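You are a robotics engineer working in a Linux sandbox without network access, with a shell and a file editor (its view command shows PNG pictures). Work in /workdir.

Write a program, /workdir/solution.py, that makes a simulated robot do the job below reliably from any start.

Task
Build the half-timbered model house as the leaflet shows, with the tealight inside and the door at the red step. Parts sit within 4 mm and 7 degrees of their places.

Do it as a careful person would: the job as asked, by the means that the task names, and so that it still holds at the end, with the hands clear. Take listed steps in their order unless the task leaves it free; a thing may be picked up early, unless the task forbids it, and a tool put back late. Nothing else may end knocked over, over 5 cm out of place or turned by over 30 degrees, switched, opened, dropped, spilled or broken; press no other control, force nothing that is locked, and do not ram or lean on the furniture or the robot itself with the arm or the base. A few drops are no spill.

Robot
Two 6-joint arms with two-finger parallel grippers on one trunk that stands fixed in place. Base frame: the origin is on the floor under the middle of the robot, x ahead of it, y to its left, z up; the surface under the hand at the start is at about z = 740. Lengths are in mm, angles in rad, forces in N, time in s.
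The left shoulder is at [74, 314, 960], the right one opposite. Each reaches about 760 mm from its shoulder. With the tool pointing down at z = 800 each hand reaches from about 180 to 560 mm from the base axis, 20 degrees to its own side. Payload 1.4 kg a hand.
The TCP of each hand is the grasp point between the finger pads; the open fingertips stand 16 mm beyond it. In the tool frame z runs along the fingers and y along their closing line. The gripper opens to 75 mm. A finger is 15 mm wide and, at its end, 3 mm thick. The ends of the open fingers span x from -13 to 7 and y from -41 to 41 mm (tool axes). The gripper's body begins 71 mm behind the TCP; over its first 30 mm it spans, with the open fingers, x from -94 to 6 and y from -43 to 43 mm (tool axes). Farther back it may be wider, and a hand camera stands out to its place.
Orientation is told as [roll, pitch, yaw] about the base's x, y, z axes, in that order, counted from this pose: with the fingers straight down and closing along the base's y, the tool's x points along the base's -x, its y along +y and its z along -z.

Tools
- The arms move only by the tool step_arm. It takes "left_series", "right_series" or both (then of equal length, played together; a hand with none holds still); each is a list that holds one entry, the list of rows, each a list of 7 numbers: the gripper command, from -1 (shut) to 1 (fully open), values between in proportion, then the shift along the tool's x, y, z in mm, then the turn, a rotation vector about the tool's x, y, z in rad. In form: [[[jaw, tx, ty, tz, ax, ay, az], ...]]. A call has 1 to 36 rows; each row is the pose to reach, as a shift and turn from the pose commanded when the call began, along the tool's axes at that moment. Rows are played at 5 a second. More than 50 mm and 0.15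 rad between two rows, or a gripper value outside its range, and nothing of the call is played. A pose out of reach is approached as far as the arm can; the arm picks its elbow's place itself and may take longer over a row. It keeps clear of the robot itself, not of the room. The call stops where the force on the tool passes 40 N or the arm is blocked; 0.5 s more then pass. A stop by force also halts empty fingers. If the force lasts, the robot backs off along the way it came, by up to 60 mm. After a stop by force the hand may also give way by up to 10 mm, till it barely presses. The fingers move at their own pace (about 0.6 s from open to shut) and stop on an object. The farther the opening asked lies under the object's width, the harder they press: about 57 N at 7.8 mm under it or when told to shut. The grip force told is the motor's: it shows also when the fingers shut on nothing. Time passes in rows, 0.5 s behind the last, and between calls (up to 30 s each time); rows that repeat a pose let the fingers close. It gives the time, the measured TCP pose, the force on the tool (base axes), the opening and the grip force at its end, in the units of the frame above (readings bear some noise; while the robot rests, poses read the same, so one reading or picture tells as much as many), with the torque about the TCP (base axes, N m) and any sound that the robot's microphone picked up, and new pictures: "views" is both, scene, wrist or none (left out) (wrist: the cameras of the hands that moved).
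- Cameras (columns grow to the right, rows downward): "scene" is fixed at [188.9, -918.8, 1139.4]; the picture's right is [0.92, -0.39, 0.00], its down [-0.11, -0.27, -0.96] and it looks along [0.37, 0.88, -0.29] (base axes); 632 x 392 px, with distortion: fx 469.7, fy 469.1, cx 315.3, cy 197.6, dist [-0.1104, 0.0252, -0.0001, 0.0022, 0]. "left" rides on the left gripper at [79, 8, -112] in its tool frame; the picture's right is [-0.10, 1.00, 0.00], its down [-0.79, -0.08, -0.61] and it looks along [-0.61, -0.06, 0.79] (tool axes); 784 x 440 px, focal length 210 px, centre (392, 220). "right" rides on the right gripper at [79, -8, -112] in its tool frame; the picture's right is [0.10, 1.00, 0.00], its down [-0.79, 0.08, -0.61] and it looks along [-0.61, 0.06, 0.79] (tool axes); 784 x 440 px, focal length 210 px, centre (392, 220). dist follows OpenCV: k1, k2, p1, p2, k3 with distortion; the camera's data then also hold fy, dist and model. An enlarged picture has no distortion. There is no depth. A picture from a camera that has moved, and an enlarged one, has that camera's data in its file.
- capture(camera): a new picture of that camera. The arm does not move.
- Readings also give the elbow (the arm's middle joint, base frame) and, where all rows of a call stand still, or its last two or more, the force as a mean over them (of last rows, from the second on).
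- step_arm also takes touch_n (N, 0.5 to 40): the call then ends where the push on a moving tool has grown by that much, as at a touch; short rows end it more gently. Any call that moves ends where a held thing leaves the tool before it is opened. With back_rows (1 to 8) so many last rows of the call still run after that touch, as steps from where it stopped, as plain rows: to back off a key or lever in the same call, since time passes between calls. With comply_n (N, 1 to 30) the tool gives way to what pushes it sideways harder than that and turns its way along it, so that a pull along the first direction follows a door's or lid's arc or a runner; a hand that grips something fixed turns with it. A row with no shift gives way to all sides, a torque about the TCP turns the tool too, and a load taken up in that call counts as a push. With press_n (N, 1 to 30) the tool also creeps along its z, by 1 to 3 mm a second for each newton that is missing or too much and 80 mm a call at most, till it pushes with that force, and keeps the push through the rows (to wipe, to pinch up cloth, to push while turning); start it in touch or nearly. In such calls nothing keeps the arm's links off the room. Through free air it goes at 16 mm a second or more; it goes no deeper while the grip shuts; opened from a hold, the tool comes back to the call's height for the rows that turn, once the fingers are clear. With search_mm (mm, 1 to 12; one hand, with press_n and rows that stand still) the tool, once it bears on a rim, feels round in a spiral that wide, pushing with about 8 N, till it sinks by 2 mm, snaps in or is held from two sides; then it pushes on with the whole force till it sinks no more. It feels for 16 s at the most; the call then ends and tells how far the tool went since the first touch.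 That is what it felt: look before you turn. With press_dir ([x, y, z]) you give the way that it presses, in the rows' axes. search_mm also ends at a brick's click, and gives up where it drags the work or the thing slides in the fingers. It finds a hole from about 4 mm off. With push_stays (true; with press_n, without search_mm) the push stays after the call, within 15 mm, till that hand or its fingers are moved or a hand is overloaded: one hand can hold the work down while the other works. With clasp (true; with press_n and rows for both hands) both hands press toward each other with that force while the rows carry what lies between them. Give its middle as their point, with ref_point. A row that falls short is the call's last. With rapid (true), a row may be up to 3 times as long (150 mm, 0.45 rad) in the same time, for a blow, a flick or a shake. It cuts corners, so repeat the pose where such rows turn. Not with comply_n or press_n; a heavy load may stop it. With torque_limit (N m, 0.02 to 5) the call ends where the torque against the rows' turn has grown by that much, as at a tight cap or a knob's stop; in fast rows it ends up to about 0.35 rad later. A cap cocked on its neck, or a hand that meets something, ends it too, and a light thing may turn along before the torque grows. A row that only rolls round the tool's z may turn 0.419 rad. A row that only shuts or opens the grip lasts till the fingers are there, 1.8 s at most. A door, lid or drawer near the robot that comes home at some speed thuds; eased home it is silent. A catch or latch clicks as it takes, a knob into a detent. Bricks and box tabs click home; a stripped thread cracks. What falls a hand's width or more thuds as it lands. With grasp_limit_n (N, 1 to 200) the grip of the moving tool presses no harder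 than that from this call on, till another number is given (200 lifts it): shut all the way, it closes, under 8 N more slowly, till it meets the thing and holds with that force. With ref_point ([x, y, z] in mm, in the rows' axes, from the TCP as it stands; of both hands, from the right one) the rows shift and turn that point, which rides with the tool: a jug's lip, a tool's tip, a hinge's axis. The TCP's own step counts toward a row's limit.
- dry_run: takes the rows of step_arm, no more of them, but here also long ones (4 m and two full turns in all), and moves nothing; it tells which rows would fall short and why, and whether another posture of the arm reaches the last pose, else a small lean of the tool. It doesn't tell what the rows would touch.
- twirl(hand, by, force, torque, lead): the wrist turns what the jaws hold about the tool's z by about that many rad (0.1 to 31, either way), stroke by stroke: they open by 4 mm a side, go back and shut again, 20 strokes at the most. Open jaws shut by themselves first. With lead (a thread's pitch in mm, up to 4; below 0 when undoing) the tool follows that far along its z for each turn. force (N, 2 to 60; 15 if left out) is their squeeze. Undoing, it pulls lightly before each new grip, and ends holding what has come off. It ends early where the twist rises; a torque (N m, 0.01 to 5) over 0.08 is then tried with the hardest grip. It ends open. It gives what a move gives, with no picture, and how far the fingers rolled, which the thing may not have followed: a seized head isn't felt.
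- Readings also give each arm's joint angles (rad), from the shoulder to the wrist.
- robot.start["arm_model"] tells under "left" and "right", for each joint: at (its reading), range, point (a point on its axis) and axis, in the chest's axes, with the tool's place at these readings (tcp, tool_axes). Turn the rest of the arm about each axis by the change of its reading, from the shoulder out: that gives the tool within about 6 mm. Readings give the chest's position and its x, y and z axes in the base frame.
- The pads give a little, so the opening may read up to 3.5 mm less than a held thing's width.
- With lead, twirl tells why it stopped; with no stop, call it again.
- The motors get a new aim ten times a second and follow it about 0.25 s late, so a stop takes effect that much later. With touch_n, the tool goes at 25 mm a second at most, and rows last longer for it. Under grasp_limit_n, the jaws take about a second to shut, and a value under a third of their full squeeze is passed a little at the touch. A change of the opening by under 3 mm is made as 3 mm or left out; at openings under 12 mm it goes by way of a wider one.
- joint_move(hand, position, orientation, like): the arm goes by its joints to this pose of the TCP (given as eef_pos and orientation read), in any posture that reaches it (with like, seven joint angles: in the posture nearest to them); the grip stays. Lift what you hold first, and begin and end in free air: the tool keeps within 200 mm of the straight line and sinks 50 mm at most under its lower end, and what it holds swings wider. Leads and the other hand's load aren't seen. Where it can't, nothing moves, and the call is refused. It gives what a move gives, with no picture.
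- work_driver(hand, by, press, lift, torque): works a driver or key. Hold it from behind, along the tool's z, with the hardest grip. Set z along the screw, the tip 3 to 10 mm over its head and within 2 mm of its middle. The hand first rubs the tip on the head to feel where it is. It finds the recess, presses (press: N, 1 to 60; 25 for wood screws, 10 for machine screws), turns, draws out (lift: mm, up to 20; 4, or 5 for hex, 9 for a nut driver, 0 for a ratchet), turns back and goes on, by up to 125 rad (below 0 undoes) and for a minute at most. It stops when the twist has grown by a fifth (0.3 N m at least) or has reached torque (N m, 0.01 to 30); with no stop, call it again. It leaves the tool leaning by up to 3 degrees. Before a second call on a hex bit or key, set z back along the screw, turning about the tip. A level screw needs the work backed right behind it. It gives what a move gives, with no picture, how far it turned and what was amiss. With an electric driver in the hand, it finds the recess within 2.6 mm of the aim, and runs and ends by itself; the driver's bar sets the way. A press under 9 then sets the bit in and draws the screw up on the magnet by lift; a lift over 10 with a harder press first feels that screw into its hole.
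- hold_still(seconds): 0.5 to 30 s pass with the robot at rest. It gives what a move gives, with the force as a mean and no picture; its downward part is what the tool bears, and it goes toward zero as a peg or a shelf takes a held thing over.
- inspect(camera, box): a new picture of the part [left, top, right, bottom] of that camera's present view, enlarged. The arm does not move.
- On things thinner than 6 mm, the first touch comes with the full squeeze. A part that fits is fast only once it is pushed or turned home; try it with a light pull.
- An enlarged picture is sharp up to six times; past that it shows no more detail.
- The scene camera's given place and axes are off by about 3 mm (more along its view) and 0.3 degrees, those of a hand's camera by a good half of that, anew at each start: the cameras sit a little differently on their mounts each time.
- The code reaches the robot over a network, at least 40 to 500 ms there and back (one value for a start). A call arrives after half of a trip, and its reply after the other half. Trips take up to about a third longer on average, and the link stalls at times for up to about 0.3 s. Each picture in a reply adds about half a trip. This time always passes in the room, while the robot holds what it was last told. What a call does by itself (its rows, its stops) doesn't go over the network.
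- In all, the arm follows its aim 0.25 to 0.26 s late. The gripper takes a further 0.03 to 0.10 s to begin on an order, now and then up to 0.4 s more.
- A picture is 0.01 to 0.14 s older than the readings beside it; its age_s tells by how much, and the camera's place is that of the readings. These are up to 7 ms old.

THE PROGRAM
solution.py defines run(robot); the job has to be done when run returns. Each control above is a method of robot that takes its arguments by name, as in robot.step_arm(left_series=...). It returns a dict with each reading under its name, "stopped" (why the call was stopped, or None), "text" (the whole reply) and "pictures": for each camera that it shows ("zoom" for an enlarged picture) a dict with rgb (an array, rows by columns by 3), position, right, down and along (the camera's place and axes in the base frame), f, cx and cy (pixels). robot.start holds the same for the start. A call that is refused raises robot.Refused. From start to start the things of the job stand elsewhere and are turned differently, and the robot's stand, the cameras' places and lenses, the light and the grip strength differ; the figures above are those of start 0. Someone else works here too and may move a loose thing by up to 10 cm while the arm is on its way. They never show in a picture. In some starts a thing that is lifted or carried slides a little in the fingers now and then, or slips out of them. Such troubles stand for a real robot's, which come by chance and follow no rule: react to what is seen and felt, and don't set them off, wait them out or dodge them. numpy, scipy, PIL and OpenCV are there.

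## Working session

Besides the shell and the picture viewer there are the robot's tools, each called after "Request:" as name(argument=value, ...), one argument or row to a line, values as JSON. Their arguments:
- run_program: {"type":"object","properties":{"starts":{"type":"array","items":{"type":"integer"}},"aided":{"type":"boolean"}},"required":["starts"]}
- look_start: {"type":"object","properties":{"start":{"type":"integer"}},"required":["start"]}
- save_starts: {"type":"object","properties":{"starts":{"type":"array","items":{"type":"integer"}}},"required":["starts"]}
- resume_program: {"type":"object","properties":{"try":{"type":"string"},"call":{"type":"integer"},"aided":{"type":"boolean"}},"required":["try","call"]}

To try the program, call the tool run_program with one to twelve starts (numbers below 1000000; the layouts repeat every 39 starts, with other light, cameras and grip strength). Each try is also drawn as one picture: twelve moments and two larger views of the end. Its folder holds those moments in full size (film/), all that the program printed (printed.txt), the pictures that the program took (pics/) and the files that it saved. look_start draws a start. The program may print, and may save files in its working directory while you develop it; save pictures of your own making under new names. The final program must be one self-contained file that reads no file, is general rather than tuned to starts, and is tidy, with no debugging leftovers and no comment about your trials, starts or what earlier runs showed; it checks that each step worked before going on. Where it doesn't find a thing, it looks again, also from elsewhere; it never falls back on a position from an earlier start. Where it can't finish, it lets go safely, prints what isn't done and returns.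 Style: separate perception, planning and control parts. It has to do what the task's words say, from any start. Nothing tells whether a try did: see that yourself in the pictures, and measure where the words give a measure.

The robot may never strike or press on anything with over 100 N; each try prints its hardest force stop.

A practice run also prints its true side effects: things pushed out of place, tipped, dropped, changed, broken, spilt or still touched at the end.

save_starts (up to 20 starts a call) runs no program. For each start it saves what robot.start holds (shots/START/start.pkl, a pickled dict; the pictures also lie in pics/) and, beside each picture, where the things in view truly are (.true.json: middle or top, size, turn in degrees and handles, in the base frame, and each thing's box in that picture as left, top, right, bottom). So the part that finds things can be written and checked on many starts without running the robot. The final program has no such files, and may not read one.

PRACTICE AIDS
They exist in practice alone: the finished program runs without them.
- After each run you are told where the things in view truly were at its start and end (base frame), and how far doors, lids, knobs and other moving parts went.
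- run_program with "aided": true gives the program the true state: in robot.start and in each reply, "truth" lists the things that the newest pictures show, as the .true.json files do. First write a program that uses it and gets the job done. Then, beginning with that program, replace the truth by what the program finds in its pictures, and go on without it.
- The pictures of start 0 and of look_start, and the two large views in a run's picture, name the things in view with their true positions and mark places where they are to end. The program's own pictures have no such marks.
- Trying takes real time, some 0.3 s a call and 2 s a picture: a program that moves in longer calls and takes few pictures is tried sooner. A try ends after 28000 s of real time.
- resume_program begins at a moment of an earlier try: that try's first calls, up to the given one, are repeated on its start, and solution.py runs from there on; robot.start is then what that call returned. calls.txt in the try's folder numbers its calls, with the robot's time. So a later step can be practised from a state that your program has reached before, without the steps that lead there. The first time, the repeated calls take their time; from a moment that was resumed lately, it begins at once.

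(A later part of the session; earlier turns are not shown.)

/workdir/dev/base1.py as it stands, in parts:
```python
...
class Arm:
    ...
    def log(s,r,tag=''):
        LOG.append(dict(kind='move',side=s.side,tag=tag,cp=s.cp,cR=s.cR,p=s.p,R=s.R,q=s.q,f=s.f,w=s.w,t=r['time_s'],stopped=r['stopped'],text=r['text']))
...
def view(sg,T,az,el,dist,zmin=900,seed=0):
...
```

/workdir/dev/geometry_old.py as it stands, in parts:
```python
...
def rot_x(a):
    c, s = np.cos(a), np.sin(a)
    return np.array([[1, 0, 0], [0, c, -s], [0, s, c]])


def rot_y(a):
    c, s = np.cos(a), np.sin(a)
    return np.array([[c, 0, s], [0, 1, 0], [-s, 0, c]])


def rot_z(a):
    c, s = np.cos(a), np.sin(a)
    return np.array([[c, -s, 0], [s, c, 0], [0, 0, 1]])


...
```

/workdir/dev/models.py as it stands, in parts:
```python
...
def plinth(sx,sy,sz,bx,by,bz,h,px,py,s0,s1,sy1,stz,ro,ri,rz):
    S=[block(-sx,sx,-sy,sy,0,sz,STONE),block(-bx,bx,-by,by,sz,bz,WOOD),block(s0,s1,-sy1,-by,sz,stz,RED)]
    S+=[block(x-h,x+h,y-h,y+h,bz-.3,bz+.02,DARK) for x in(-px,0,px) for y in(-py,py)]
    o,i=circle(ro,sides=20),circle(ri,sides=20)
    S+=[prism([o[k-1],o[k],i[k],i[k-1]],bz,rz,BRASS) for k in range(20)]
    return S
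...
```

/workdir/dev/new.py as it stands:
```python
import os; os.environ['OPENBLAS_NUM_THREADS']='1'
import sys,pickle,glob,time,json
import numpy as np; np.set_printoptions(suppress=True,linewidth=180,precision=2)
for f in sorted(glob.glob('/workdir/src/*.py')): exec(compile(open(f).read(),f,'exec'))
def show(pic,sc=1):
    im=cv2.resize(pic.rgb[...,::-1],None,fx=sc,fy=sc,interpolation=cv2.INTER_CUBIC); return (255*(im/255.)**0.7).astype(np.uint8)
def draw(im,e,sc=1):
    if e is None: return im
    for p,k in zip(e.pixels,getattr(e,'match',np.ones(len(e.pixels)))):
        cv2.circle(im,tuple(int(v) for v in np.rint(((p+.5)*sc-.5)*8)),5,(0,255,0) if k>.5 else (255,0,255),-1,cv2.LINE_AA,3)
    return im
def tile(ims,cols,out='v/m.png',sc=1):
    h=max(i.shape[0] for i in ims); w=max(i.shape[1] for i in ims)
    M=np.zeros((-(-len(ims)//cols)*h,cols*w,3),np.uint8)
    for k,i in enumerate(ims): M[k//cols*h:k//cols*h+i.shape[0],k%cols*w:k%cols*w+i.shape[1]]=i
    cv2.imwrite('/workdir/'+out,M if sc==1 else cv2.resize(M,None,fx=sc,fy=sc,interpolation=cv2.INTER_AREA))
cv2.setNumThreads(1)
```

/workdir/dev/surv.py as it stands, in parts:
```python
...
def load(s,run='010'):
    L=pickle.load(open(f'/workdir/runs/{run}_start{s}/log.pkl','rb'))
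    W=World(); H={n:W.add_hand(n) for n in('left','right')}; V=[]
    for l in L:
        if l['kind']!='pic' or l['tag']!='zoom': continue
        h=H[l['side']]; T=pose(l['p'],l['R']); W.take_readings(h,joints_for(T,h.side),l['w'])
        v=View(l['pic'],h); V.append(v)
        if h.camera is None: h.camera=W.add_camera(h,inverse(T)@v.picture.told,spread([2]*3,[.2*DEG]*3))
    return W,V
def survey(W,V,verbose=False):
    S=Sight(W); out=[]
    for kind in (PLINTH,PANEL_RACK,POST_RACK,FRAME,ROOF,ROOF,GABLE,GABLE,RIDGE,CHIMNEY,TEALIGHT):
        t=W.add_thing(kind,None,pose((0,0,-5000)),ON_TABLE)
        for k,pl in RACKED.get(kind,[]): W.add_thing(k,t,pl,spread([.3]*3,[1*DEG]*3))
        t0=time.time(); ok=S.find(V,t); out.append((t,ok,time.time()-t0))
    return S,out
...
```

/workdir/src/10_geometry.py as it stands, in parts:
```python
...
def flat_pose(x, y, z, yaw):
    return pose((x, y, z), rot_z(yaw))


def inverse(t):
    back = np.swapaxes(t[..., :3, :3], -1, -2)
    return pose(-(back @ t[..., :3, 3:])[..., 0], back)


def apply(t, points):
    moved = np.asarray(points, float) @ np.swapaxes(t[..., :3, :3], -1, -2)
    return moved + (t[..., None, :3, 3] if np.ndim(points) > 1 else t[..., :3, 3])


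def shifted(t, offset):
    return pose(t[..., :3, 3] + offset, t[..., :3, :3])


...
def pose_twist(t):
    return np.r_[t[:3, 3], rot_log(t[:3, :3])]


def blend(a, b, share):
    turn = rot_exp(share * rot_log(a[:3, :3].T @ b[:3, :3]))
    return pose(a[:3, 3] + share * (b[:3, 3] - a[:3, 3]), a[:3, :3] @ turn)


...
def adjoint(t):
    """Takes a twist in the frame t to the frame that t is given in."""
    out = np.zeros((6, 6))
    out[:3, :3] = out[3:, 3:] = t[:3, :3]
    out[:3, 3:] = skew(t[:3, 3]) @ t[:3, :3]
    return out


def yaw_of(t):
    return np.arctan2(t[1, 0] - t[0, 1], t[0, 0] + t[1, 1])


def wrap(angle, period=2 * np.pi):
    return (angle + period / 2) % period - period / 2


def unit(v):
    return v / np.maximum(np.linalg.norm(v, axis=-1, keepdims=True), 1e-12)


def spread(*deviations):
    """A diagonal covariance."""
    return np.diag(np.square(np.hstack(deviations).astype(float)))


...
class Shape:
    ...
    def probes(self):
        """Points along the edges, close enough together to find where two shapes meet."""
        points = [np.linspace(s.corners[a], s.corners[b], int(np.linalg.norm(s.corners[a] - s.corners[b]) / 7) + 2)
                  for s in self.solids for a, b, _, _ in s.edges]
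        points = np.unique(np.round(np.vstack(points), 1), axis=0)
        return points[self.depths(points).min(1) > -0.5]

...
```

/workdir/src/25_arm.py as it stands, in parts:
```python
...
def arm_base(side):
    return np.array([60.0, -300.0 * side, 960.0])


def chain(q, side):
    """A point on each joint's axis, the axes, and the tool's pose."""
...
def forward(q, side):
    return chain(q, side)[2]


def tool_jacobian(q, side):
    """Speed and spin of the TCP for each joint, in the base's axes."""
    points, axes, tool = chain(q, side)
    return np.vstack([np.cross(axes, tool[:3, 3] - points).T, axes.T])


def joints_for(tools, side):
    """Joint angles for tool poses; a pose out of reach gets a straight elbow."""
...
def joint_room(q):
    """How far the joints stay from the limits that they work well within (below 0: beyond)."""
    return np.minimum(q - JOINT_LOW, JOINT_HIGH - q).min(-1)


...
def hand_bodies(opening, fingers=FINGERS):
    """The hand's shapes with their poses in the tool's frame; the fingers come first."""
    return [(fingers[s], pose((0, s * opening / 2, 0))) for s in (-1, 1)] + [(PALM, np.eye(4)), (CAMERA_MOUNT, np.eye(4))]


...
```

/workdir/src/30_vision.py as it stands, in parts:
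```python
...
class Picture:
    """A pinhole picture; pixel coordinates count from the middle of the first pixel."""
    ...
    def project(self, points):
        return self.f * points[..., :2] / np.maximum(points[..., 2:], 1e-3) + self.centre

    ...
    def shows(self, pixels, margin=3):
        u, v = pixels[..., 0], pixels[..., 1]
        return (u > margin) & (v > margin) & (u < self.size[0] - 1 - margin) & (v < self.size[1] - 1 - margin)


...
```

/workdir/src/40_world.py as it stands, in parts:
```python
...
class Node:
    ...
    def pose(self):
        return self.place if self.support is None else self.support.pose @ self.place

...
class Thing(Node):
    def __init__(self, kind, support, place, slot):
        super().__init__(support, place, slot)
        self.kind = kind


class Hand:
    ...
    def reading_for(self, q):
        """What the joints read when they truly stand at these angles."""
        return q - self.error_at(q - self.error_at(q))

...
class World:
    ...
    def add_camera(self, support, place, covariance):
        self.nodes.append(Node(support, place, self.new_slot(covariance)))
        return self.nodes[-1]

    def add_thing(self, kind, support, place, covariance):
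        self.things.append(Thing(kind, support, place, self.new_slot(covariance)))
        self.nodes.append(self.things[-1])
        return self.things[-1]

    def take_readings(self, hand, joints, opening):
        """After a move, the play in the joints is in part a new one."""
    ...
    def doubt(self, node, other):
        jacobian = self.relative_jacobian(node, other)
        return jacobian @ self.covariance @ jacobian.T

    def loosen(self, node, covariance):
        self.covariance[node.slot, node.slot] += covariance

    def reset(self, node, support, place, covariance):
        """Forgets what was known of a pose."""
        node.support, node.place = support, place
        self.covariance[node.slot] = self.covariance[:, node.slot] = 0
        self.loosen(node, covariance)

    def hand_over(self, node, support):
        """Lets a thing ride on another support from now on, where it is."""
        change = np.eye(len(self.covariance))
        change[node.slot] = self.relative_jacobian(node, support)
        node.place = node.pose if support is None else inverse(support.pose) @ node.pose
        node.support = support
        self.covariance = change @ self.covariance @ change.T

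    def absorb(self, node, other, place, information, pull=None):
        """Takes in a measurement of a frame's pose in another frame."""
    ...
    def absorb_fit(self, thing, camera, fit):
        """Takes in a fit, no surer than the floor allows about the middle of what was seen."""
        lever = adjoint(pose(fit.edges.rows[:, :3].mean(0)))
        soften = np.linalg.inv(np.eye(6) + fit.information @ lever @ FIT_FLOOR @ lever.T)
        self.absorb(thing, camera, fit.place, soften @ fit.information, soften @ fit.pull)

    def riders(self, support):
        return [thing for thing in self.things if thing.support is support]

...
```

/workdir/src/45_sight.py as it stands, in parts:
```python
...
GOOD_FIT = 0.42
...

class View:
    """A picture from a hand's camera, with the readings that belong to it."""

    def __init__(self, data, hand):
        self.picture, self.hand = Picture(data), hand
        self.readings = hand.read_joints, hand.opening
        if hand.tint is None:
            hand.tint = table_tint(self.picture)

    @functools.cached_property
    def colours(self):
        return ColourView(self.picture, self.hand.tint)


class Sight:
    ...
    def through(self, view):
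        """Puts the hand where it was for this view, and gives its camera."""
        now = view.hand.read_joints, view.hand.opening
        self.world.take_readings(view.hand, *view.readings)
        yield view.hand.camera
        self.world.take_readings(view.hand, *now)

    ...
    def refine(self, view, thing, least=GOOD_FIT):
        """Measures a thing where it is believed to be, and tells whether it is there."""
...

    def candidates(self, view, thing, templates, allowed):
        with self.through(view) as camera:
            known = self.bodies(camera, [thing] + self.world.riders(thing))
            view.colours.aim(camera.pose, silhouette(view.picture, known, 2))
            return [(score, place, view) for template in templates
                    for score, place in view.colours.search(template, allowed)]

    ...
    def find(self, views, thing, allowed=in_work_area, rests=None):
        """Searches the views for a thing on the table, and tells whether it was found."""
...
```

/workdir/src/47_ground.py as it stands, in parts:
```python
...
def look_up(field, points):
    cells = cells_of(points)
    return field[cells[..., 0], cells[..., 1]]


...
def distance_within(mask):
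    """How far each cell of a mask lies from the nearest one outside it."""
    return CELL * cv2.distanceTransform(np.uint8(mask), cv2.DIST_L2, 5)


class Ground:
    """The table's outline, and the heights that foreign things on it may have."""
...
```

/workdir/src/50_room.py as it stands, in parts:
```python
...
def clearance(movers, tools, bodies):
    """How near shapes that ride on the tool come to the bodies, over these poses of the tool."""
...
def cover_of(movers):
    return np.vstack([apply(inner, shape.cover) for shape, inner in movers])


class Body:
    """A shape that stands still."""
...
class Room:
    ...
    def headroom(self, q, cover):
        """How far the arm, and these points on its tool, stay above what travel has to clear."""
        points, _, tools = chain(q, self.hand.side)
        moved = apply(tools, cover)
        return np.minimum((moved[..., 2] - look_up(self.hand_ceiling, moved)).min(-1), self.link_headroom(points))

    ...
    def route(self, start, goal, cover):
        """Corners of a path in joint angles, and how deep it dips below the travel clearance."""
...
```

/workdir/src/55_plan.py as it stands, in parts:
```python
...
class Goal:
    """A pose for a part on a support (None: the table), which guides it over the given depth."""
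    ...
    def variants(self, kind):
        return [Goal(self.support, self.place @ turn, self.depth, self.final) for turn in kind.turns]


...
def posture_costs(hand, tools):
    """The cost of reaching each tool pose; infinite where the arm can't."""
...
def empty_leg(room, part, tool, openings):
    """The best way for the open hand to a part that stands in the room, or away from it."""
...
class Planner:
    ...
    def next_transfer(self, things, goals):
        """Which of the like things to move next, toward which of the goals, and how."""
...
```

```bash
cd /workdir; cat > src/57_site.py <<'E'
# ======================================================================
# Planning: where the house is built, and where the cameras look from
# ======================================================================

RING_WIDTH = 46.2
FULL_VIEW = np.array([784, 440])
FULL_FOCUS = 210.0


def ring_grips():
    """Poses of the tool on the plinth, with the fingertips just over the board beside the ring."""
    rolls, leans = (grid.ravel() for grid in np.meshgrid(np.arange(18) * 20 * DEG, np.arange(-4, 5) * 10 * DEG))
    turns = rot_z(rolls) @ rot_y(leans) @ FINGERS_DOWN
    lowest = np.c_[7 * np.sign(-turns[:, 2, 0].round(6)), 0 * leans, 16 + 0 * leans]
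    return pose((0, 0, BOARD_Z + 1) - (turns @ lowest[..., None])[..., 0], turns), 1.5 * (leans / (40 * DEG)) ** 2


def site_costs(planner, sites, steps):
    """How hard the steps would be with the plinth at each site."""
    total = np.zeros(len(sites))
    for step in steps:
        for kind in dict.fromkeys(kind for kind, _ in step if len(kind.turns) < 4):
            things = [thing for thing in planner.world.things if thing.kind is kind and not thing.built]
            if not things:
                continue
            grips = grips_for(kind)
            places = np.array([[place @ turn for turn in kind.turns] for each, place in step if each is kind])
            seats = sites[:, None, None] @ places
            seats = shifted(seats, seats[..., :3, 2] * (kind.depth + (45 if kind.depth > 50 else 18)))
            costs = np.full((len(sites), len(places), len(things)), 25.0)
            for hand, takings in zip(planner.world.hands, zip(*(planner.takings(thing) for thing in things))):
                wanted = np.unique(np.r_[[np.argsort(each.costs)[:14] for each in takings]].ravel().tolist()
                                   + np.argsort(grips.costs)[:14].tolist())
                setting = posture_costs(hand, seats[:, :, :, None] @ grips.tools[wanted]).min(2)
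                for k, each in enumerate(takings):
                    taking = np.minimum(each.costs[wanted], grips.costs[wanted] + 2 * REGRASP_COST)
                    costs[:, :, k] = np.minimum(costs[:, :, k], (setting + taking).min(-1))
            total += [matrix[linear_sum_assignment(matrix)].sum() for matrix in costs]
    return total


class Slide:
    """A hand draws the plinth over the table by its ring."""

    def __init__(self, hand, station, approach, path):
        self.hand, self.station, self.approach, self.path = hand, station, approach, path


def plan_slide(planner, plinth, steps):
    """A slide to where the arms reach all places of the house well; None where staying is as good."""
    rooms = [planner.room(hand, [plinth]) for hand in planner.world.hands]
    heights = np.minimum(rooms[0].heights, rooms[1].heights)
    free = np.minimum(distance_within(heights <= TABLE_Z), planner.ground.inland + 25)
    rim = PLINTH.hull.probes[PLINTH.hull.probes[:, 2] < 1]
    rng = np.random.default_rng(0)
    sites = pose(np.c_[rng.uniform((250, -140), (440, 200), (2500, 2)), np.full(2500, plinth.pose[2, 3])],
                 rot_z(yaw_of(plinth.pose) + rng.uniform(-100, 100, 2500) * DEG))
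    gaps = look_up(free, apply(sites, rim)).min(1)
    sites, gaps = (np.concatenate([[first], rest[gaps > 20][:260]]) for first, rest in ((plinth.pose, sites), (40, gaps)))
    costs = site_costs(planner, sites, steps) + np.maximum(45 - gaps, 0) / 12
    costs[1:] += [1 + 0.004 * distance + 0.6 * angle for distance, angle in (gap(plinth.pose, site) for site in sites[1:])]

    at_start = look_up(free, apply(plinth.pose, rim)).min()
    shares = np.linspace(0, 1, 13)
    stations, grip_costs = ring_grips()
    for number in np.argsort(costs)[:60]:
        if number == 0:
            return None
        shift, turn = sites[number][:3, 3] - plinth.pose[:3, 3], wrap(yaw_of(sites[number]) - yaw_of(plinth.pose))
        for lag in (0, 0.3, 0.6):
            path = pose(plinth.pose[:3, 3] + np.minimum(shares / (1 - lag / 2), 1)[:, None] * shift,
                        rot_z(yaw_of(plinth.pose) + turn * np.maximum(shares - lag, 0) / (1 - lag)))
            if (look_up(free, apply(path, rim)).min(1) < np.minimum(at_start - 1 + 30 * shares, 15)).any():
                continue
            tools = path[:, None] @ stations
            totals = np.array([posture_costs(room.hand, tools).max(0) + grip_costs
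                               + np.where(np.ptp(joints_for(tools, room.hand.side)[..., 5], axis=0) < 3, 0, np.inf)
                               for room in rooms])
            for side, grip in zip(*np.unravel_index(np.argsort(totals, axis=None)[:4], totals.shape)):
                if totals[side, grip] < 3 and clearance(hand_bodies(FULL_OPENING), tools[:, grip], rooms[side].bodies) > 6:
                    approach = empty_leg(rooms[side], Body(PLINTH.hull, plinth.pose), tools[0, grip], [(RING_WIDTH + 24, 0)])
                    if np.isfinite(approach.cost):
                        return Slide(rooms[side].hand, stations[grip], approach, path)
    return None


def viewpoint(room, cover, target, distance, elevation, penalty=None, seed=0):
    """Joint angles from which the hand's camera has a free view of a point."""
    hand, rng, count = room.hand, np.random.default_rng(seed), 5000
    distances = distance * rng.uniform(0.8, 1.3, count)
    elevations = np.clip(elevation + rng.normal(0, 0.2, count), 0.25, 1.5)
    aside = rng.uniform((-0.6, 0.1), (0.6, 0.55), (count, 2))  # of the point in the picture, away from the fingers
    toward = rot_z(rng.uniform(-np.pi, np.pi, count)) @ rot_y(np.pi / 2 + elevations)
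    turns = toward @ rot_z(np.pi / 2 + rng.normal(0, 0.7, count)) @ rot_y(aside[:, 0]) @ rot_x(-aside[:, 1])
    q = joints_for(pose(target - toward[:, :, 2] * distances[:, None], turns) @ inverse(hand.camera.place), hand.side)
    costs = 3 * np.log(distances / distance) ** 2 + 3 * (elevations - elevation) ** 2 + 0.3 * (q[:, 4] - np.pi / 2) ** 2
    near = joint_room(q) > 0.2
    q, costs = q[near], costs[near]
    costs += np.linalg.norm((q - hand.joints) * JOINT_WEIGHTS, axis=1) / 1500 + (0 if penalty is None else penalty(q))
    best = np.argsort(costs)[:150]
    best = best[room.headroom(q[best], cover) > 25] if len(best) else best
    return q[best[0]] if len(best) else None


def waiting_joints(room, house):
    """A posture out of the other arm's way, with the house in view."""
    side = room.hand.side

    def in_the_way(q):
        points, _, tools = chain(q, side)
        spots = np.concatenate([points[:, 2:5], apply(tools, HAND_CORNERS), tools[:, None, :3, 3]], 1)
        return np.maximum(300 + side * spots[..., 1].T, 0).max(0) / 30 + np.maximum(tools[:, 0, 3] - 380, 0) / 100

    return viewpoint(room, cover_of(hand_bodies(FULL_OPENING)), apply(house, (0, 0, 80)), 450, 30 * DEG, in_the_way)
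E
python3 - <<'E'
p='/workdir/src/40_world.py'; s=open(p).read()
s=s.replace('''        self.kind = kind

''','''        self.kind, self.built = kind, False

''',1)
open(p,'w').write(s)
E
cat > dev/plan.py <<'E'
exec(open('/workdir/dev/surv.py').read().split("if __name__")[0])
KINDS={k.name:k for k in globals().values() if isinstance(k,Kind)}
class P(pickle.Pickler):
    def persistent_id(s,o): return o.name if isinstance(o,Kind) else None
class U(pickle.Unpickler):
    def persistent_load(s,n): return KINDS[n]
def world(s):
    f=f'/workdir/cache/w{s}.pkl'
    if not os.path.exists(f):
        W,V=load(s); S,out=survey(W,V); G=Ground(S,V); G.outlooks=None; P(open(f,'wb')).dump((W,G))
    return U(open(f,'rb')).load()
def lean(T): return np.arccos(-T[2,2])/DEG
def dry(s,verbose=True):
    W,G=world(s); PL=Planner(W,G); plinth=W.things[0]; t0=time.time()
    for h in W.hands: PL.waiting[h]=np.array([-.8,0,1.4,1.4,1.57,0])
    sl=plan_slide(PL,plinth,LEAFLET); p0=plinth.pose
    if sl: plinth.place=sl.path[-1]
    f=lambda p:'(%d,%d,%d)'%(p[0,3],p[1,3],yaw_of(p)/DEG)
    txt=f'{s}: {f(p0)}->{f(plinth.pose)} {time.time()-t0:.1f}s |'; 
    for h in W.hands:
        q=waiting_joints(PL.room(h),plinth.pose); PL.waiting[h]=q; W.take_readings(h,q,75)
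        if verbose: print(q,h.pose[:3,3],h.camera.pose[:3,3])
    bad=0
    for step in LEAFLET:
        for kind in dict.fromkeys(k for k,_ in step):
            goals=[Goal(plinth,pl,kind.depth,True) for k,pl in step if k is kind]
            for tries in range(3*len(goals)):
                things=[t for t in W.things if t.kind is kind and not t.built]
                if not things or not goals: break
                t1=time.time(); thing,goal,tr=PL.next_transfer(things,goals)
                if tr is None:
                    txt+=f' **{kind.name} {[f(t.pose) for t in things]}**'; bad+=1
                    for t,g in zip(things,goals): t.support,t.place,t.built=plinth,g.place,True
                    break
                tk,st=tr.taking,tr.setting; h=tk.hand
                a=joints_for(shifted(thing.pose@tk.station,tk.approach.corners[-1]),h.side)
                r1,d1=PL.room(h).route(h.joints,a,cover_of(hand_bodies(tk.approach.opening)))
                b=joints_for(shifted(thing.pose@tk.station,tk.lift.corners[-1]),h.side); c=joints_for(shifted(st.goal.pose@tk.grip,st.entry.corners[-1]),h.side)
                r2,d2=PL.room(h,[thing]).route(b,c,cover_of(hand_bodies(tk.width)+[(kind.hull,inverse(tk.grip))]))
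                slack=gap(tk.grip,tk.station)[1]/DEG
                if verbose: print(f'{kind.name:14s}{h.name:6s}{f(thing.pose):18s}-> {f(st.goal.pose):18s} cost {tk.cost:.1f}+{st.cost:.1f} lean {lean(thing.pose@tk.station):.0f}/{lean(st.goal.pose@tk.grip):.0f} slack {slack:.0f} routes {len(r1)},{len(r2)} dip {d1:.0f},{d2:.0f} {time.time()-t1:.1f}s', '' if st.goal.final else 'REST')
                txt+=f" {kind.name[:2]}{'' if st.goal.final else '>'}{h.name[0].upper()}{tr.cost:.0f}"+(f'~{slack:.0f}' if slack>1 else '')+(f'!{max(d1,d2):.0f}' if max(d1,d2)>3 else '')
                thing.support,thing.place=st.goal.support,st.goal.place
                W.take_readings(h,joints_for(shifted(st.goal.pose@tk.grip,st.retreat.corners[-1]),h.side),75)
                if st.goal.final: thing.built=True; goals.remove(goal)
    print(txt,f'{time.time()-t0:.0f}s',flush=True)
if __name__=='__main__':
    for s in sys.argv[1:]: dry(int(s),len(sys.argv)==2)
E
mkdir -p cache; python3 dev/plan.py 0
```

```text
[-0.45  0.04  1.88  1.23  0.98 -0.93] [321.13 353.78 968.43] [ 233.14  446.01 1021.29]
[-0.52  0.41  1.75  1.25  0.96 -1.09] [ 337.7  -384.91  895.74] [ 263.27 -486.62  952.01]
tealight      left  (657,224,19)      -> (321,34,-59)       cost 1.6+0.7 lean 30/30 slack 0 routes 2,3 dip 0,0 1.2s 
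corner post   left  (356,452,-88)     -> (395,80,-179)      cost 0.2+0.2 lean 10/10 slack 0 routes 4,3 dip 0,0 0.9s 
corner post   left  (354,504,1)       -> (247,-11,0)        cost 0.2+0.2 lean 10/10 slack 0 routes 3,3 dip 0,0 0.5s 
corner post   left  (458,507,1)       -> (245,78,-89)       cost 0.1+0.2 lean 0/0 slack 0 routes 3,4 dip 0,0 0.3s 
corner post   left  (406,505,-88)     -> (396,-9,90)        cost 0.2+0.2 lean 10/10 slack 0 routes 2,3 dip 0,0 0.3s 
wall post     left  (408,453,1)       -> (320,79,-179)      cost 0.1+0.1 lean 0/0 slack 0 routes 3,3 dip 0,0 0.3s 
wall post     left  (460,455,-88)     -> (322,-10,-179)     cost 0.1+0.2 lean 0/0 slack 0 routes 3,4 dip 0,0 0.5s 
plaster panel left  (455,252,-99)     -> (284,-10,-179)     cost 0.3+0.3 lean 20/20 slack 0 routes 3,3 dip 0,0 0.3s 
plaster panel left  (473,358,-99)     -> (359,-9,-179)      cost 0.3+0.3 lean 20/20 slack 0 routes 3,3 dip 0,0 0.2s 
brick panel   left  (500,244,-99)     -> (246,33,90)        cost 0.3+0.1 lean 20/20 slack 0 routes 3,3 dip 0,0 0.5s 
brick panel   left  (518,350,-99)     -> (396,35,90)        cost 0.3+0.1 lean 20/20 slack 0 routes 3,3 dip 0,0 0.2s 
window panel  left  (410,259,-99)     -> (283,79,-179)      cost 0.3+0.3 lean 20/20 slack 0 routes 3,3 dip 0,0 0.6s 
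door panel    left  (428,366,-99)     -> (358,80,-179)      cost 0.3+0.2 lean 20/20 slack 0 routes 3,3 dip 0,0 0.5s 
timber frame  right (451,-176,-104)   -> (321,34,0)         cost 0.1+0.1 lean 10/10 slack 0 routes 2,3 dip 0,0 0.3s 
gable         right (421,-348,124)    -> (396,35,-179)      cost 0.3+0.3 lean 20/20 slack 0 routes 3,3 dip 0,0 0.3s 
gable         right (719,-409,91)     -> (246,33,-179)      cost 1.0+0.2 lean 50/50 slack 0 routes 3,3 dip 0,0 0.2s 
ridge beam    left  (635,68,-111)     -> (321,34,-179)      cost 2.2+0.2 lean 40/40 slack 0 routes 4,3 dip 0,0 0.5s 
roof half     right (600,-204,-89)    -> (321,-4,0)         cost 0.2+0.6 lean 20/65 slack 0 routes 3,3 dip 0,0 0.2s 
roof half     left  (628,366,-90)     -> (320,74,-179)      cost 0.7+0.9 lean 20/65 slack 0 routes 2,2 dip 0,0 0.1s 
chimney       right (640,-71,74)      -> (321,34,-179)      cost 1.1+0.2 lean 50/50 slack 0 routes 3,3 dip 0,0 0.1s 
0: (399,57,151)->(321,34,-179) 1.5s | teL2 coL0 coL0 coL0 coL0 waL0 waL0 plL1 plL1 brL0 brL0 wiL1 doL1 tiR0 gaR1 gaR1 riL2 roR1 roL2 chR1 10s
```

```bash
cd /workdir; (python3 dev/plan.py 1 2 3 4 5 6 > /tmp/o1 2>&1 & python3 dev/plan.py 7 8 9 10 11 > /tmp/o2 2>&1; wait); cat /tmp/o1 /tmp/o2
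```

```text
1: (468,72,-84)->(340,74,-12) 0.9s | teL3 coL0 coL0 coL0 coL0 waL0 waL0 plL1 plL1 brL0 brL1 wiL1 doL1 tiL0 gaR1 gaR2 riL2 roR0 roL2 chR1 7s
2: (449,59,-30)->(335,-5,4) 0.7s | teL2 coL0 coL0 coL0 coL0 waL0 waL0 plL1 plL1 brL0 brL0 wiL1 doL1 tiR0 gaR1 **gable ['(727,-449,-8)']** riL3 roL2 roR3 chR1 5s
3: (420,5,-83)->(321,20,-2) 1.3s | teL2 coL0 coL0 coL1 coL0 waL0 waL0 plL1 plL1 brL0 brL0 wiL1 doL1 tiR0 gaR0 gaR2 riL2 roR1 ro>L7~30 roL0 **chimney ['(672,-37,73)']** 8s
4: (456,-27,-85)->(301,-12,-98) 0.7s | **tealight ['(635,147,-76)']** coL1 coL0 coL0 coL0 waL0 waL0 plL1 plL1 brL1 brL1 wiL1 doL1 tiR0 gaR1 gaR7~45 riR2 roR1 ro>L2!43 roR2 chR1 6s
5: (356,12,72)->(333,23,5) 0.9s | teL1 coL0 coL0 coL0 coL0 waL0 waL0 plL1 plL1 brL0 brL0 wiL1 doL1 tiR0 gaR0 gaR1 riR1 roR1 roL1!22 chR0 7s
6: (436,16,-95)->(327,27,-172) 1.3s | teL4 coL0 coL0 coL0 coL0 waL0 waL0 plL1 plL1 brL0 brL0 wiL1 doL1 tiR0 gaR1 gaR6~45 riR1 roR0 ro>L2 roL1 chR0 6s
7: (437,-89,26)->(322,-57,-10) 1.2s | teR3 coL0 coL1 coL0 coL1 waL0 waL0 plL1 plL1 brL0 brL1 wiL1 doL1 tiR0 gaR0 gaR3~15 riR2 roR0 roL2!27 chR0 7s
8: (378,-23,15)->(339,-29,0) 1.0s | teL2 coL0 coL0 coL0 coL0 waL0 waL0 plL1 plL1 brL0 brL0 wiL1 doL1 tiR0 gaR0 gaR0 riL1 roR0 roL1 chR1 5s
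9: (428,125,-8)->(375,118,-7) 1.2s | teL2 coL0 coL0 coL0 coL0 waL0 waL0 plL1 plL1 brL0 brL1 wiL1 doL1 tiR0 gaR1 **gable ['(727,-109,178)']** riL4~15 roR1 roL1 chR1 8s
10: (463,-91,-94)->(349,-97,-27) 0.9s | teL1 coL0 coL0 coL1 coL3!10 waL0 waL0 plL1 plR1 brL0 brR1 wiR1 doL1 tiR0 gaR0 gaR1 riR2 roR0 **roof half ['(769,177,37)']** chR0 7s
11: (373,-45,107)->(306,55,108) 0.9s | teL1 coL0 coL0 coL0 coL0 waL0 waL0 plL1 plL1 brL0 brL1 wiL1 doL1 tiR0 gaR0 gaR0 riR3 roL1 ro>R2 roL2 chR1 7s
```

```bash
cd /workdir; cat > src/60_control.py <<'E'
# ======================================================================
# Control: moving the soft arms along planned ways
# ======================================================================

ROW_SHIFT, ROW_TURN, MOST_ROWS = 44.0, 0.13, 36
STIFFNESS = np.array([80.0, 80.0, 80.0, 40.0, 10.0, 10.0]) * 1000  # N mm for one rad
FRICTION = np.array([4.5, 15.0, 9.0, 5.0, 9.0, 8.0]) / 1000  # how far a joint lags its command
SHAKE = np.array([6.0, 16.0, -13.0, 8.0, 10.0, 8.0]) / 1000  # just frees every joint
DYING_SHAKE = np.array([2.2, -2.0, 1.8, -1.6, 1.4, -1.2, 1.0, 0.0])[:, None] * SHAKE


class Trouble(Exception):
    """A step didn't go as planned."""


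def read_pose(reply, name):
    return pose(reply[name + "_eef_pos"], Rotation.from_euler("xyz", reply[name + "_orientation"]).as_matrix() @ FINGERS_DOWN)


def paced(path, side, pace):
    """Picks rows from a dense path of joint angles, easing in and out; at pace 1 they are the longest allowed."""
    tools = forward(path, side)
    shifts = np.linalg.norm(np.diff(tools[:, :3, 3], axis=0), axis=1)
    turns = np.linalg.norm(np.diff(tools[:, :3, :3], axis=0), axis=(1, 2)) * ROOT_HALF
    effort = np.r_[0, np.cumsum(np.maximum(shifts / ROW_SHIFT, turns / ROW_TURN) + 1e-9)]
    for count in itertools.count(1):
        steps = np.minimum(pace, 0.35 * np.minimum(np.arange(1, count + 1), np.arange(count, 0, -1)))
        if steps.sum() >= effort[-1]:
            marks = np.cumsum(steps) / steps.sum() * effort[-1]
            return np.stack([np.interp(marks, effort, column) for column in path.T], 1)


def against_friction(start, rows):
    """Leads each joint by its lag, in the direction in which it is about to move."""
    before, after = np.vstack([start, start, rows])[:len(rows)], np.vstack([rows, rows[-1], rows[-1]])[2:]
    return rows + FRICTION * np.clip((after - before) / (0.3 * FRICTION), -1, 1)


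class Arm:
    """Commands one arm. Rows are joint angles as the motors read them; poses are true ones."""

    def __init__(self, robot, world, hand):
        self.robot, self.world, self.hand = robot, world, hand
        self.command, self.command_known = read_pose(robot.start, hand.name), False
        self.jaw, self.sag = FULL_OPENING, np.zeros(6)
        self.take_in(robot.start)

    def take_in(self, reply):
        joints = joints_for(read_pose(reply, self.hand.name), self.hand.side)
        self.world.take_readings(self.hand, joints, reply[self.hand.name + "_width"])

    def take_command(self):
        """Makes the present pose the commanded one, from which all rows count."""
        self.command = forward(self.hand.read_joints, self.hand.side)
        angles = Rotation.from_matrix(self.command[:3, :3] @ FINGERS_DOWN).as_euler("xyz")
        with contextlib.suppress(self.robot.Refused):
            self.take_in(self.robot.joint_move(hand=self.hand.name, position=self.command[:3, 3].tolist(),
                                               orientation=angles.tolist()))
            self.command_known = True

    def play(self, rows, jaws=None, **options):
        tools = list(forward(np.asarray(rows) + self.sag, self.hand.side))
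        jaws = [self.jaw] * len(tools) if jaws is None else list(jaws)
        while tools:
            series, last = [], self.command
            while tools and len(series) < MOST_ROWS and gap(self.command, last)[1] < 2.4:
                share = 1 / max(1.0, *np.divide(gap(last, tools[0]), (49.0, 0.147)))
                self.jaw = jaws[0] if share < 1 else jaws.pop(0)
                last = blend(last, tools[0], share) if share < 1 else tools.pop(0)
                series.append([float(2 * self.jaw / FULL_OPENING - 1), *pose_twist(inverse(self.command) @ last).tolist()])
            reply = self.robot.step_arm(**{self.hand.name + "_series": [series]}, **options)
            self.command = last
            self.take_in(reply)
            if reply["stopped"] or "out of reach" in reply["text"]:
                self.command, self.command_known = read_pose(reply, self.hand.name), False
                raise Trouble(f"the {self.hand.name} arm stopped: {reply['stopped'] or 'out of reach'}")

    def rows_for(self, tools):
        rows = self.hand.reading_for(joints_for(tools, self.hand.side))
        if joint_room(rows).min() < -0.05:
            raise Trouble(f"the {self.hand.name} arm can't reach that far")
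        return rows

    def travel(self, corners, opening=None):
        """Follows a path of true joint angles through free air."""
        if not self.command_known:
            self.take_command()
        path = np.vstack([np.linspace(a, b, 40) for a, b in zip(corners, corners[1:])])
        rows = paced(self.hand.reading_for(path), self.hand.side, 1.0)
        rows = np.vstack([against_friction(self.hand.read_joints, rows), rows[-1]])
        half = len(rows) // 2
        self.play(rows, [self.jaw] * half + [self.jaw if opening is None else opening] * (len(rows) - half))

    def straight_rows(self, tools, pace):
        rows, at = [], self.hand.pose
        for tool in tools:
            path = self.rows_for(np.array([blend(at, tool, share) for share in np.linspace(0, 1, 12)]))
            rows.append(against_friction(path[0], paced(path, self.hand.side, pace)))
            at = tool
        return np.vstack(rows), path[-1]

    def glide(self, *tools, pace=0.35):
        """Moves the tool along straight lines."""
        rows, end = self.straight_rows(tools, pace)
        self.play(np.vstack([rows, rows[-1], end]))

    def settle(self, tool, point=(0, 0, 0), within=1.0, pace=0.35, tries=3):
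        """Brings a point on the tool to rest at its place, shaking the joints free of their friction."""
        rows, end = self.straight_rows([tool], pace)
        for attempt in range(tries):
            lead_in = rows if attempt == 0 and gap(self.hand.pose, tool)[0] > 6 else np.zeros((0, 6))
            self.play(np.vstack([lead_in, end + DYING_SHAKE]))
            self.sag = np.clip(self.sag + 0.5 * (end - self.hand.read_joints), -0.03, 0.03)
            if np.linalg.norm(apply(self.hand.pose, point) - apply(tool, point)) < within:
                break

    def yielding(self, force, point=(0, 0, 0)):
        """The lead of the joints' commands that makes a point on the tool push with a force."""
        arm = self.hand.pose[:3, :3] @ point
        return tool_jacobian(self.hand.joints, self.hand.side).T @ np.r_[force, np.cross(arm, force)] / STIFFNESS

    def press(self, tools, force, point, shake=1.3):
        """Goes through poses, one for each row, with shaking joints and a growing push."""
        count = len(tools)
        rows = self.rows_for(np.array(tools)) + np.linspace(0, 2, count).clip(0, 1)[:, None] * self.yielding(force, point)
        self.play(np.vstack([rows + shake * SHAKE * (-1.0) ** np.arange(count)[:, None], rows[-1]]))

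    def relax(self):
        self.play([self.hand.read_joints])

    def set_jaw(self, opening, **options):
        """Opens or shuts the fingers while the arm stays as it is."""
        row = joints_for(self.command, self.hand.side) - self.sag
        self.play([row] * 2, [opening] * 2, **options)
E
python3 - <<'E'
p='/workdir/src/45_sight.py'; s=open(p).read()
s=s.replace('''    def candidates(self''','''    def follow(self, view, thing, leeway):
        """Measures a thing that may have shifted. Tells whether it is there; None if too little of it shows."""
        with self.through(view) as camera:
            fit = self.fit(view, thing)
            if fit.count < 30:
                return None
            wide = self.fit(view, thing, self.world.doubt(thing, camera) + leeway + spread([0.4] * 3, [0.3 * DEG] * 3))
            if wide.count >= 30 and wide.quality > max(fit.quality + 0.05, GOOD_FIT):
                self.world.loosen(thing, leeway)
                fit = wide
            if fit.quality < GOOD_FIT:
                return False
            self.world.absorb_fit(thing, camera, fit)
        return True

    def candidates(self''')
s=s.replace('''class View:
    """A picture from a hand's camera, with the readings that belong to it."""

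    def __init__(self, data, hand):
        self.picture, self.hand = Picture(data), hand
''','''class View:
    """A picture from a hand's camera, with the readings that belong to it."""

    def __init__(self, picture, hand):
        self.picture, self.hand = picture, hand
''')
s+='''

class Camera:
    """Takes enlarged pictures with a hand's camera."""

    def __init__(self, robot, world, hand):
        self.robot, self.world, self.hand = robot, world, hand
        self.full = Picture(robot.start["pictures"][hand.name])
        self.mount = inverse(forward(hand.read_joints, hand.side)) @ self.full.told
        hand.camera = world.add_camera(hand, self.mount, spread([2] * 3, [0.2 * DEG] * 3))

    def view(self, box):
        picture = Picture(self.robot.inspect(camera=self.hand.name, box=[int(edge) for edge in box])["pictures"]["zoom"])
        self.world.take_readings(self.hand, joints_for(picture.told @ inverse(self.mount), self.hand.side), self.hand.opening)
        return View(picture, self.hand)

    def wide_view(self):
        width, height = self.full.size
        return self.view(np.array([0.194, 0, 0.806, 0.614]) * (width, height, width, height))

    def view_of(self, points, margin=12.0):
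        """A view that just holds some points, with a margin in mm."""
        local = apply(inverse(self.hand.camera.pose), points)
        local[:, 2] = np.maximum(local[:, 2], 30)
        pixels, rims = self.full.project(local), self.full.f * margin / local[:, 2:]
        low, high = np.maximum((pixels - rims).min(0), 0), np.minimum((pixels + rims).max(0), self.full.size)
        half = self.full.size / 2 * np.clip(((high - low) / self.full.size).max(), 1 / 6, 1)
        middle = np.clip((low + high) / 2, half, self.full.size - half)
        return self.view(np.r_[middle - half, middle + half])
'''
open(p,'w').write(s)
p='/workdir/src/57_site.py'; s=open(p).read()
s=s.replace("FULL_VIEW = np.array([784, 440])\nFULL_FOCUS = 210.0\n","")
open(p,'w').write(s)
E
sed -i "s/View(l\['pic'\],h)/View(Picture(l['pic']),h)/" dev/surv.py
cat > src/70_skills.py <<'E'
# ======================================================================
# Control: taking a part, setting it into its place, and checking both
# ======================================================================

SURVEY_POSES = [(-3 * DEG, 270, 1015), (25 * DEG, 370, 1105)]  # lean, reach and height of the tools
LOOSE_KINDS = (PLINTH, PANEL_RACK, POST_RACK, FRAME, ROOF, ROOF, GABLE, GABLE, RIDGE, CHIMNEY, TEALIGHT)
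UNSEEN = pose((0, 0, -5000))
IN_RACK = spread(0.4, 0.4, 0.2, 1 * DEG, 1 * DEG, 2 * DEG)
SEATED = spread(0.4, 0.4, 0.15, 0.3 * DEG, 0.3 * DEG, 1.5 * DEG)
GENTLE_GRIP, FULL_GRIP = 15, 200


def sliding(thing, shift, turn):
    """The doubt that comes of sliding over the table, in the thing's axes."""
    axes = adjoint(pose(rotation=thing.pose[:3, :3].T))
    return axes @ spread(shift, shift, 0, 0, 0, turn) @ axes.T


def between_pads(thing, shift, turn, across=0.0, tilt=0.0):
    """The doubt that comes of sliding between the fingers, in the thing's axes."""
    axes = adjoint(inverse(thing.place) @ pose((0, 0, PAD)))
    return axes @ spread(shift, across, shift, tilt, turn, tilt) @ axes.T


def corners_of(thing):
    return apply(thing.pose, thing.kind.hull.corners)


def base_of(thing):
    """The thing that stands on the table, with this one on it."""
    return thing if thing.support is None else base_of(thing.support)


def misplacement(thing, goal):
    """How far the middle of a thing lies from that of its goal, and how far it is turned."""
    middle = pose(thing.kind.shape.middle)
    distance, angle = min((gap(thing.pose @ middle, each.pose @ middle) for each in goal.variants(thing.kind)),
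                          key=lambda each: each[1])
    if thing.kind is TEALIGHT:
        angle = np.arccos(min(1.0, thing.pose[:3, 2] @ goal.pose[:3, 2]))
    return distance, angle


class Builder:
    def __init__(self, robot):
        self.world = world = World()
        self.sight = Sight(world)
        self.arms = {hand: Arm(robot, world, hand) for hand in map(world.add_hand, ("left", "right"))}
        self.cameras = {hand: Camera(robot, world, hand) for hand in world.hands}
        self.planner = self.plinth = self.working = None
        for kind in LOOSE_KINDS:
            thing = world.add_thing(kind, None, UNSEEN, ON_TABLE)
            for racked, place in RACKED.get(kind, ()):
                world.add_thing(racked, thing, place, IN_RACK)
        self.plinth = world.things[0]

    # ---- looking ----

    def survey(self):
        """Finds the kit on the table."""
        views = []
        for lean, reach, height in SURVEY_POSES:
            for hand, arm in self.arms.items():
                tool = pose(arm_base(hand.side) * [1, 1, 0] + (reach, 0, height), rot_y(-lean) @ FINGERS_DOWN)
                arm.travel([hand.joints, joints_for(tool, hand.side)])
                views.append(self.cameras[hand].wide_view())
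        for thing in self.world.things:
            if thing.support is None:
                self.sight.find(views, thing)
        self.planner = Planner(self.world, Ground(self.sight, views))
        self.planner.waiting = {hand: hand.joints for hand in self.world.hands}

    def other(self, hand):
        return self.world.hands[1 - self.world.hands.index(hand)]

    def locate(self, hand, thing):
        """Measures a thing that the hand is about to work on; searches around it where it has gone."""
        base = base_of(thing)
        points = corners_of(thing) if base is thing else np.vstack([corners_of(thing), corners_of(base)])
        view = self.cameras[hand].view_of(points, 20)
        before = thing.pose
        if not self.sight.follow(view, base, sliding(base, 10, 7 * DEG)):
            self.search(base, [self.cameras[hand].wide_view()])
            raise Trouble(f"the {base.kind.name} wasn't in its place")
        if base is not thing and not self.sight.refine(view, thing):
            raise Trouble(f"the {thing.kind.name} isn't in its place")
        if gap(before, thing.pose)[0] > 12 or gap(before, thing.pose)[1] > 10 * DEG:
            raise Trouble(f"the {base.kind.name} has been moved")

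    def search(self, thing, views):
        """Looks for a thing near where it was, and then from elsewhere."""
        was = thing.pose[:3, 3]
        if self.sight.find(views, thing, lambda spots: np.linalg.norm(spots - was[:2], axis=1) < 150):
            return True
        return False

    def sight_work(self, hand, thing, goal, close):
        """Measures a held part against the place where it goes, with both cameras."""
        foot = thing.kind.hull.corners[thing.kind.hull.corners[:, 2] < 20]
        points = np.vstack([apply(thing.pose, foot if close else thing.kind.hull.corners),
                            apply(goal.pose @ pose((0, 0, goal.depth)), foot)])
        if goal.support is not None and not close:
            points = np.vstack([points, corners_of(goal.support)])
        found = []
        for each in (hand, self.other(hand)):
            if each is not hand and goal.support is not self.plinth:
                break
            view = self.cameras[each].view_of(points if each is hand else np.vstack([points, corners_of(self.plinth)]),
                                              35 if close and each is hand else 10)
            if goal.support is not None:
                if self.sight.follow(view, goal.support, sliding(goal.support, 8, 5 * DEG)) is False and each is hand:
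                    raise Trouble(f"the {goal.support.kind.name} isn't in its place")
            found.append(self.sight.follow(view, thing, between_pads(thing, 4, 8 * DEG)))
        if not any(found):
            raise Trouble(f"the {thing.kind.name} doesn't show in the hand")

    # ---- moving ----

    def held(self, hand):
        return next(iter(self.world.riders(hand)), None)

    def go_to(self, hand, joints, opening=None):
        movers = hand_bodies(hand.opening) + ([] if opening is None else hand_bodies(opening)[:2])
        movers += [(thing.kind.hull, thing.place) for thing in self.world.riders(hand)]
        room = self.planner.room(hand, other_joints=self.other(hand).joints)
        corners, _ = room.route(hand.joints, joints, cover_of(movers))
        self.arms[hand].travel(corners, opening)

    def make_way(self, hand):
        """Sends the other hand to wait and watch."""
        other = self.other(hand)
        if np.abs(other.joints - self.planner.waiting[other]).max() > 0.1:
            self.go_to(other, self.planner.waiting[other], FULL_OPENING)
        self.working = hand

    def choose_waiting(self, house):
        for hand in self.world.hands:
            joints = waiting_joints(self.planner.room(hand), house)
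            self.planner.waiting[hand] = self.planner.waiting[hand] if joints is None else joints

    def reach_for(self, hand, thing, station, approach):
        """Brings the open fingers around a thing."""
        arm = self.arms[hand]
        self.make_way(hand)
        self.go_to(hand, joints_for(shifted(thing.pose @ station, approach.corners[-1]), hand.side), approach.opening)
        self.locate(hand, thing)
        above = shifted(thing.pose @ station, approach.corners[-1])
        arm.glide(*[above] * (gap(hand.pose, above)[0] > 3), shifted(thing.pose @ station, unit(approach.corners[-1]) * 6))
        self.locate(hand, thing)
        arm.settle(thing.pose @ station, within=2.0, tries=2)

    def slide(self, plan):
        """Draws the plinth to its site."""
        hand, arm, plinth = plan.hand, self.arms[plan.hand], self.plinth
        self.reach_for(hand, plinth, plan.station, plan.approach)
        down = arm.yielding(-3 * UP)
        arm.press([shifted(plinth.pose @ plan.station, -UP)] * 4, -3 * UP, np.zeros(3))
        arm.set_jaw(0, grasp_limit_n=FULL_GRIP)
        gripped = abs(hand.opening - RING_WIDTH) < 5
        if gripped:
            self.world.hand_over(plinth, hand)
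            rows = paced(arm.rows_for(plan.path @ inverse(plinth.place)), hand.side, 0.3)
            arm.play(against_friction(hand.read_joints, rows) + down / 2)
            self.world.hand_over(plinth, None)
            place = flat_pose(*plinth.pose[:2, 3], TABLE_Z, yaw_of(plinth.pose))
            self.world.reset(plinth, None, place, sliding(plinth, 4, 4 * DEG) + spread(0, 0, 0.3, 0.1 * DEG, 0.1 * DEG, 0))
        arm.relax()
        arm.set_jaw(plan.approach.opening)
        arm.glide(shifted(hand.pose, 45 * UP))
        self.locate(hand, plinth)

    def take(self, thing, taking):
        """Grips a part and lifts it into free air."""
        hand, arm = taking.hand, self.arms[taking.hand]
        self.reach_for(hand, thing, taking.station, taking.approach)
        arm.set_jaw(0, grasp_limit_n=GENTLE_GRIP if thing.kind is TEALIGHT else FULL_GRIP)
        if not taking.width - 5.5 < hand.opening < taking.width + 3:
            arm.set_jaw(taking.approach.opening)
            arm.glide(shifted(hand.pose, taking.approach.corners[-1]))
            self.world.loosen(base_of(thing), sliding(base_of(thing), 4, 4 * DEG))
            raise Trouble(f"the fingers missed the {thing.kind.name}")
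        if thing.support is not None:
            self.world.loosen(thing.support, sliding(thing.support, 1.0, 0.5 * DEG))
        self.world.hand_over(thing, hand)
        self.centre_in_hand(thing, taking)
        arm.glide(*(shifted(hand.pose, corner) for corner in taking.lift.corners))
        self.check_grip(hand, taking.width)

    def centre_in_hand(self, thing, taking):
        """The closing fingers have centred the part and set it square between them."""
        slack = gap(taking.grip, taking.station)[1] > 1e-3
        if slack:
            thing.place = inverse(taking.grip) @ taking.station @ thing.place
        self.world.loosen(thing, between_pads(thing, 2.5 if slack else 0.7, (4 if slack else 1) * DEG, 5, 5 * DEG))
        information = np.linalg.inv(between_pads(thing, 300, 3, 0.3, 0.5 * DEG))
        self.world.absorb(thing, taking.hand, inverse(taking.grip), information)

    def check_grip(self, hand, width):
        if hand.opening < width - 5.5 or hand.opening < 1.0:
            raise Trouble("the part has left the fingers")

    def set_down(self, thing, setting, width):
        """Carries a held part to its goal and lets it go there."""
        hand, goal, arm = setting.hand, setting.goal, self.arms[setting.hand]
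        self.go_to(hand, joints_for(shifted(goal.pose @ inverse(thing.place), setting.entry.corners[-1]), hand.side))
        self.check_grip(hand, width)
        self.sight_work(hand, thing, goal, False)
        if not self.insert(hand, thing, goal, setting.entry):
            raise Trouble(f"the {thing.kind.name} doesn't go into its place")
        arm.relax()
        arm.set_jaw(setting.retreat.opening)
        self.world.hand_over(thing, goal.support)
        arm.glide(shifted(hand.pose, setting.retreat.corners[-1]))
        self.confirm(hand, thing, goal)

    def insert(self, hand, thing, goal, entry):
        """Lowers a held part into its seat, feeling for the way in; tells whether it is home."""
        arm, foot = self.arms[hand], (0, 0, thing.kind.hull.low[2])

        def tool_at(height, aside=(0, 0)):
            return goal.pose @ pose((*aside, height)) @ inverse(thing.place)

        def height():
            return (inverse(goal.pose) @ thing.pose)[2, 3]

        def push(low, force, count, radius=0.0):
            heights = np.interp(np.arange(count), [-1, 0.7 * count], [height(), low])
            angles = np.arange(count) * 0.8
            circling = radius * np.sin(np.linspace(0, np.pi, count))[:, None] * np.c_[np.cos(angles), np.sin(angles)]
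            arm.press([tool_at(*each) for each in zip(heights, circling)], -force * goal.pose[:3, 2], apply(thing.place, foot))
            self.world.loosen(thing, between_pads(thing, 0.3, 0.4 * DEG))
            if goal.support is not None:
                self.world.loosen(goal.support, sliding(goal.support, 0.3, 0.15 * DEG))

        if goal.depth > 50:
            arm.settle(shifted(tool_at(0), entry.corners[-1]), apply(thing.place, foot), 1.5)
        for attempt in range(5):
            arm.settle(tool_at(goal.depth + 2 * ENTRY_GAP), apply(thing.place, foot), 2.0, tries=1)
            if goal.support is None:
                push(0, 1.5, 6)
                return True
            self.sight_work(hand, thing, goal, True)
            arm.settle(tool_at(goal.depth + ENTRY_GAP), apply(thing.place, foot), 1.0)
            entered = max(goal.depth - 4.5, 1.5)
            push(goal.depth - 2, 2.0, 8)
            for radius in (1.5, 3.0):
                if height() > entered:
                    push(goal.depth - 2, 2.0, 20, radius)
            while height() <= entered:
                before = height()
                push(max(before - 22, 0), 2.0 if before > 22 else 5.0, 8)
                if height() < 1.5 or height() > before - 1:
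                    break
            if height() < 3:
                return True
        return False

    def confirm(self, hand, thing, goal):
        """Looks whether a part that was let go stands at its goal."""
        self.world.loosen(thing, spread([1.0] * 3, [1.5 * DEG] * 3))
        if goal.support is None:
            place = flat_pose(*thing.pose[:2, 3], goal.pose[2, 3], yaw_of(thing.pose))
            self.world.reset(thing, None, place, sliding(thing, 2, 2 * DEG) + spread(0, 0, 0.3, 0.1 * DEG, 0.1 * DEG, 0))
            return
        found = []
        for each in (hand, self.other(hand)) if goal.final else (hand,):
            view = self.cameras[each].view_of(np.vstack([corners_of(thing), corners_of(goal.support)]))
            self.sight.follow(view, goal.support, sliding(goal.support, 8, 5 * DEG))
            found.append(self.sight.follow(view, thing, spread([3] * 3, [5 * DEG] * 3)))
        distance, angle = misplacement(thing, goal)
        if not any(found) or distance > 2.8 or angle > 6 * DEG:
            raise Trouble(f"the {thing.kind.name} stands {distance:.1f} mm and {angle / DEG:.0f} degrees off")
        self.world.absorb(thing, goal.support, goal.place, np.linalg.inv(SEATED))
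        thing.built = goal.final
E
cat > src/80_job.py <<'E'
# ======================================================================
# The job
# ======================================================================


def build_parts(builder, kind, places):
    """Builds in all parts of one kind; gives the number that are left."""
    goals = [Goal(builder.plinth, place, kind.depth, True) for place in places]
    for _ in range(2 * len(goals) + 3):
        if not goals:
            break
        things = [thing for thing in builder.world.things if thing.kind is kind and not thing.built]
        thing, goal, transfer = builder.planner.next_transfer(things, goals)
        if transfer is None:
            break
        try:
            builder.take(thing, transfer.taking)
            builder.set_down(thing, transfer.setting, transfer.taking.width)
        except Trouble as trouble:
            print(trouble)
            if builder.held(transfer.taking.hand):
                break
        if thing.built:
            goals.remove(goal)
    return len(goals)


def run(robot):
    cv2.setNumThreads(1)
    builder = Builder(robot)
    builder.survey()
    for _ in range(3):
        plan = plan_slide(builder.planner, builder.plinth, LEAFLET)
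        builder.choose_waiting(builder.plinth.pose if plan is None else plan.path[-1])
        try:
            if plan is not None:
                builder.slide(plan)
            break
        except Trouble as trouble:
            print(trouble)
    for step in LEAFLET:
        for kind in dict.fromkeys(kind for kind, _ in step):
            if build_parts(builder, kind, [place for each, place in step if each is kind]):
                print(f"Not done: the {kind.name}, and all that follows it.")
                return
E
```

```text
(no output)
```

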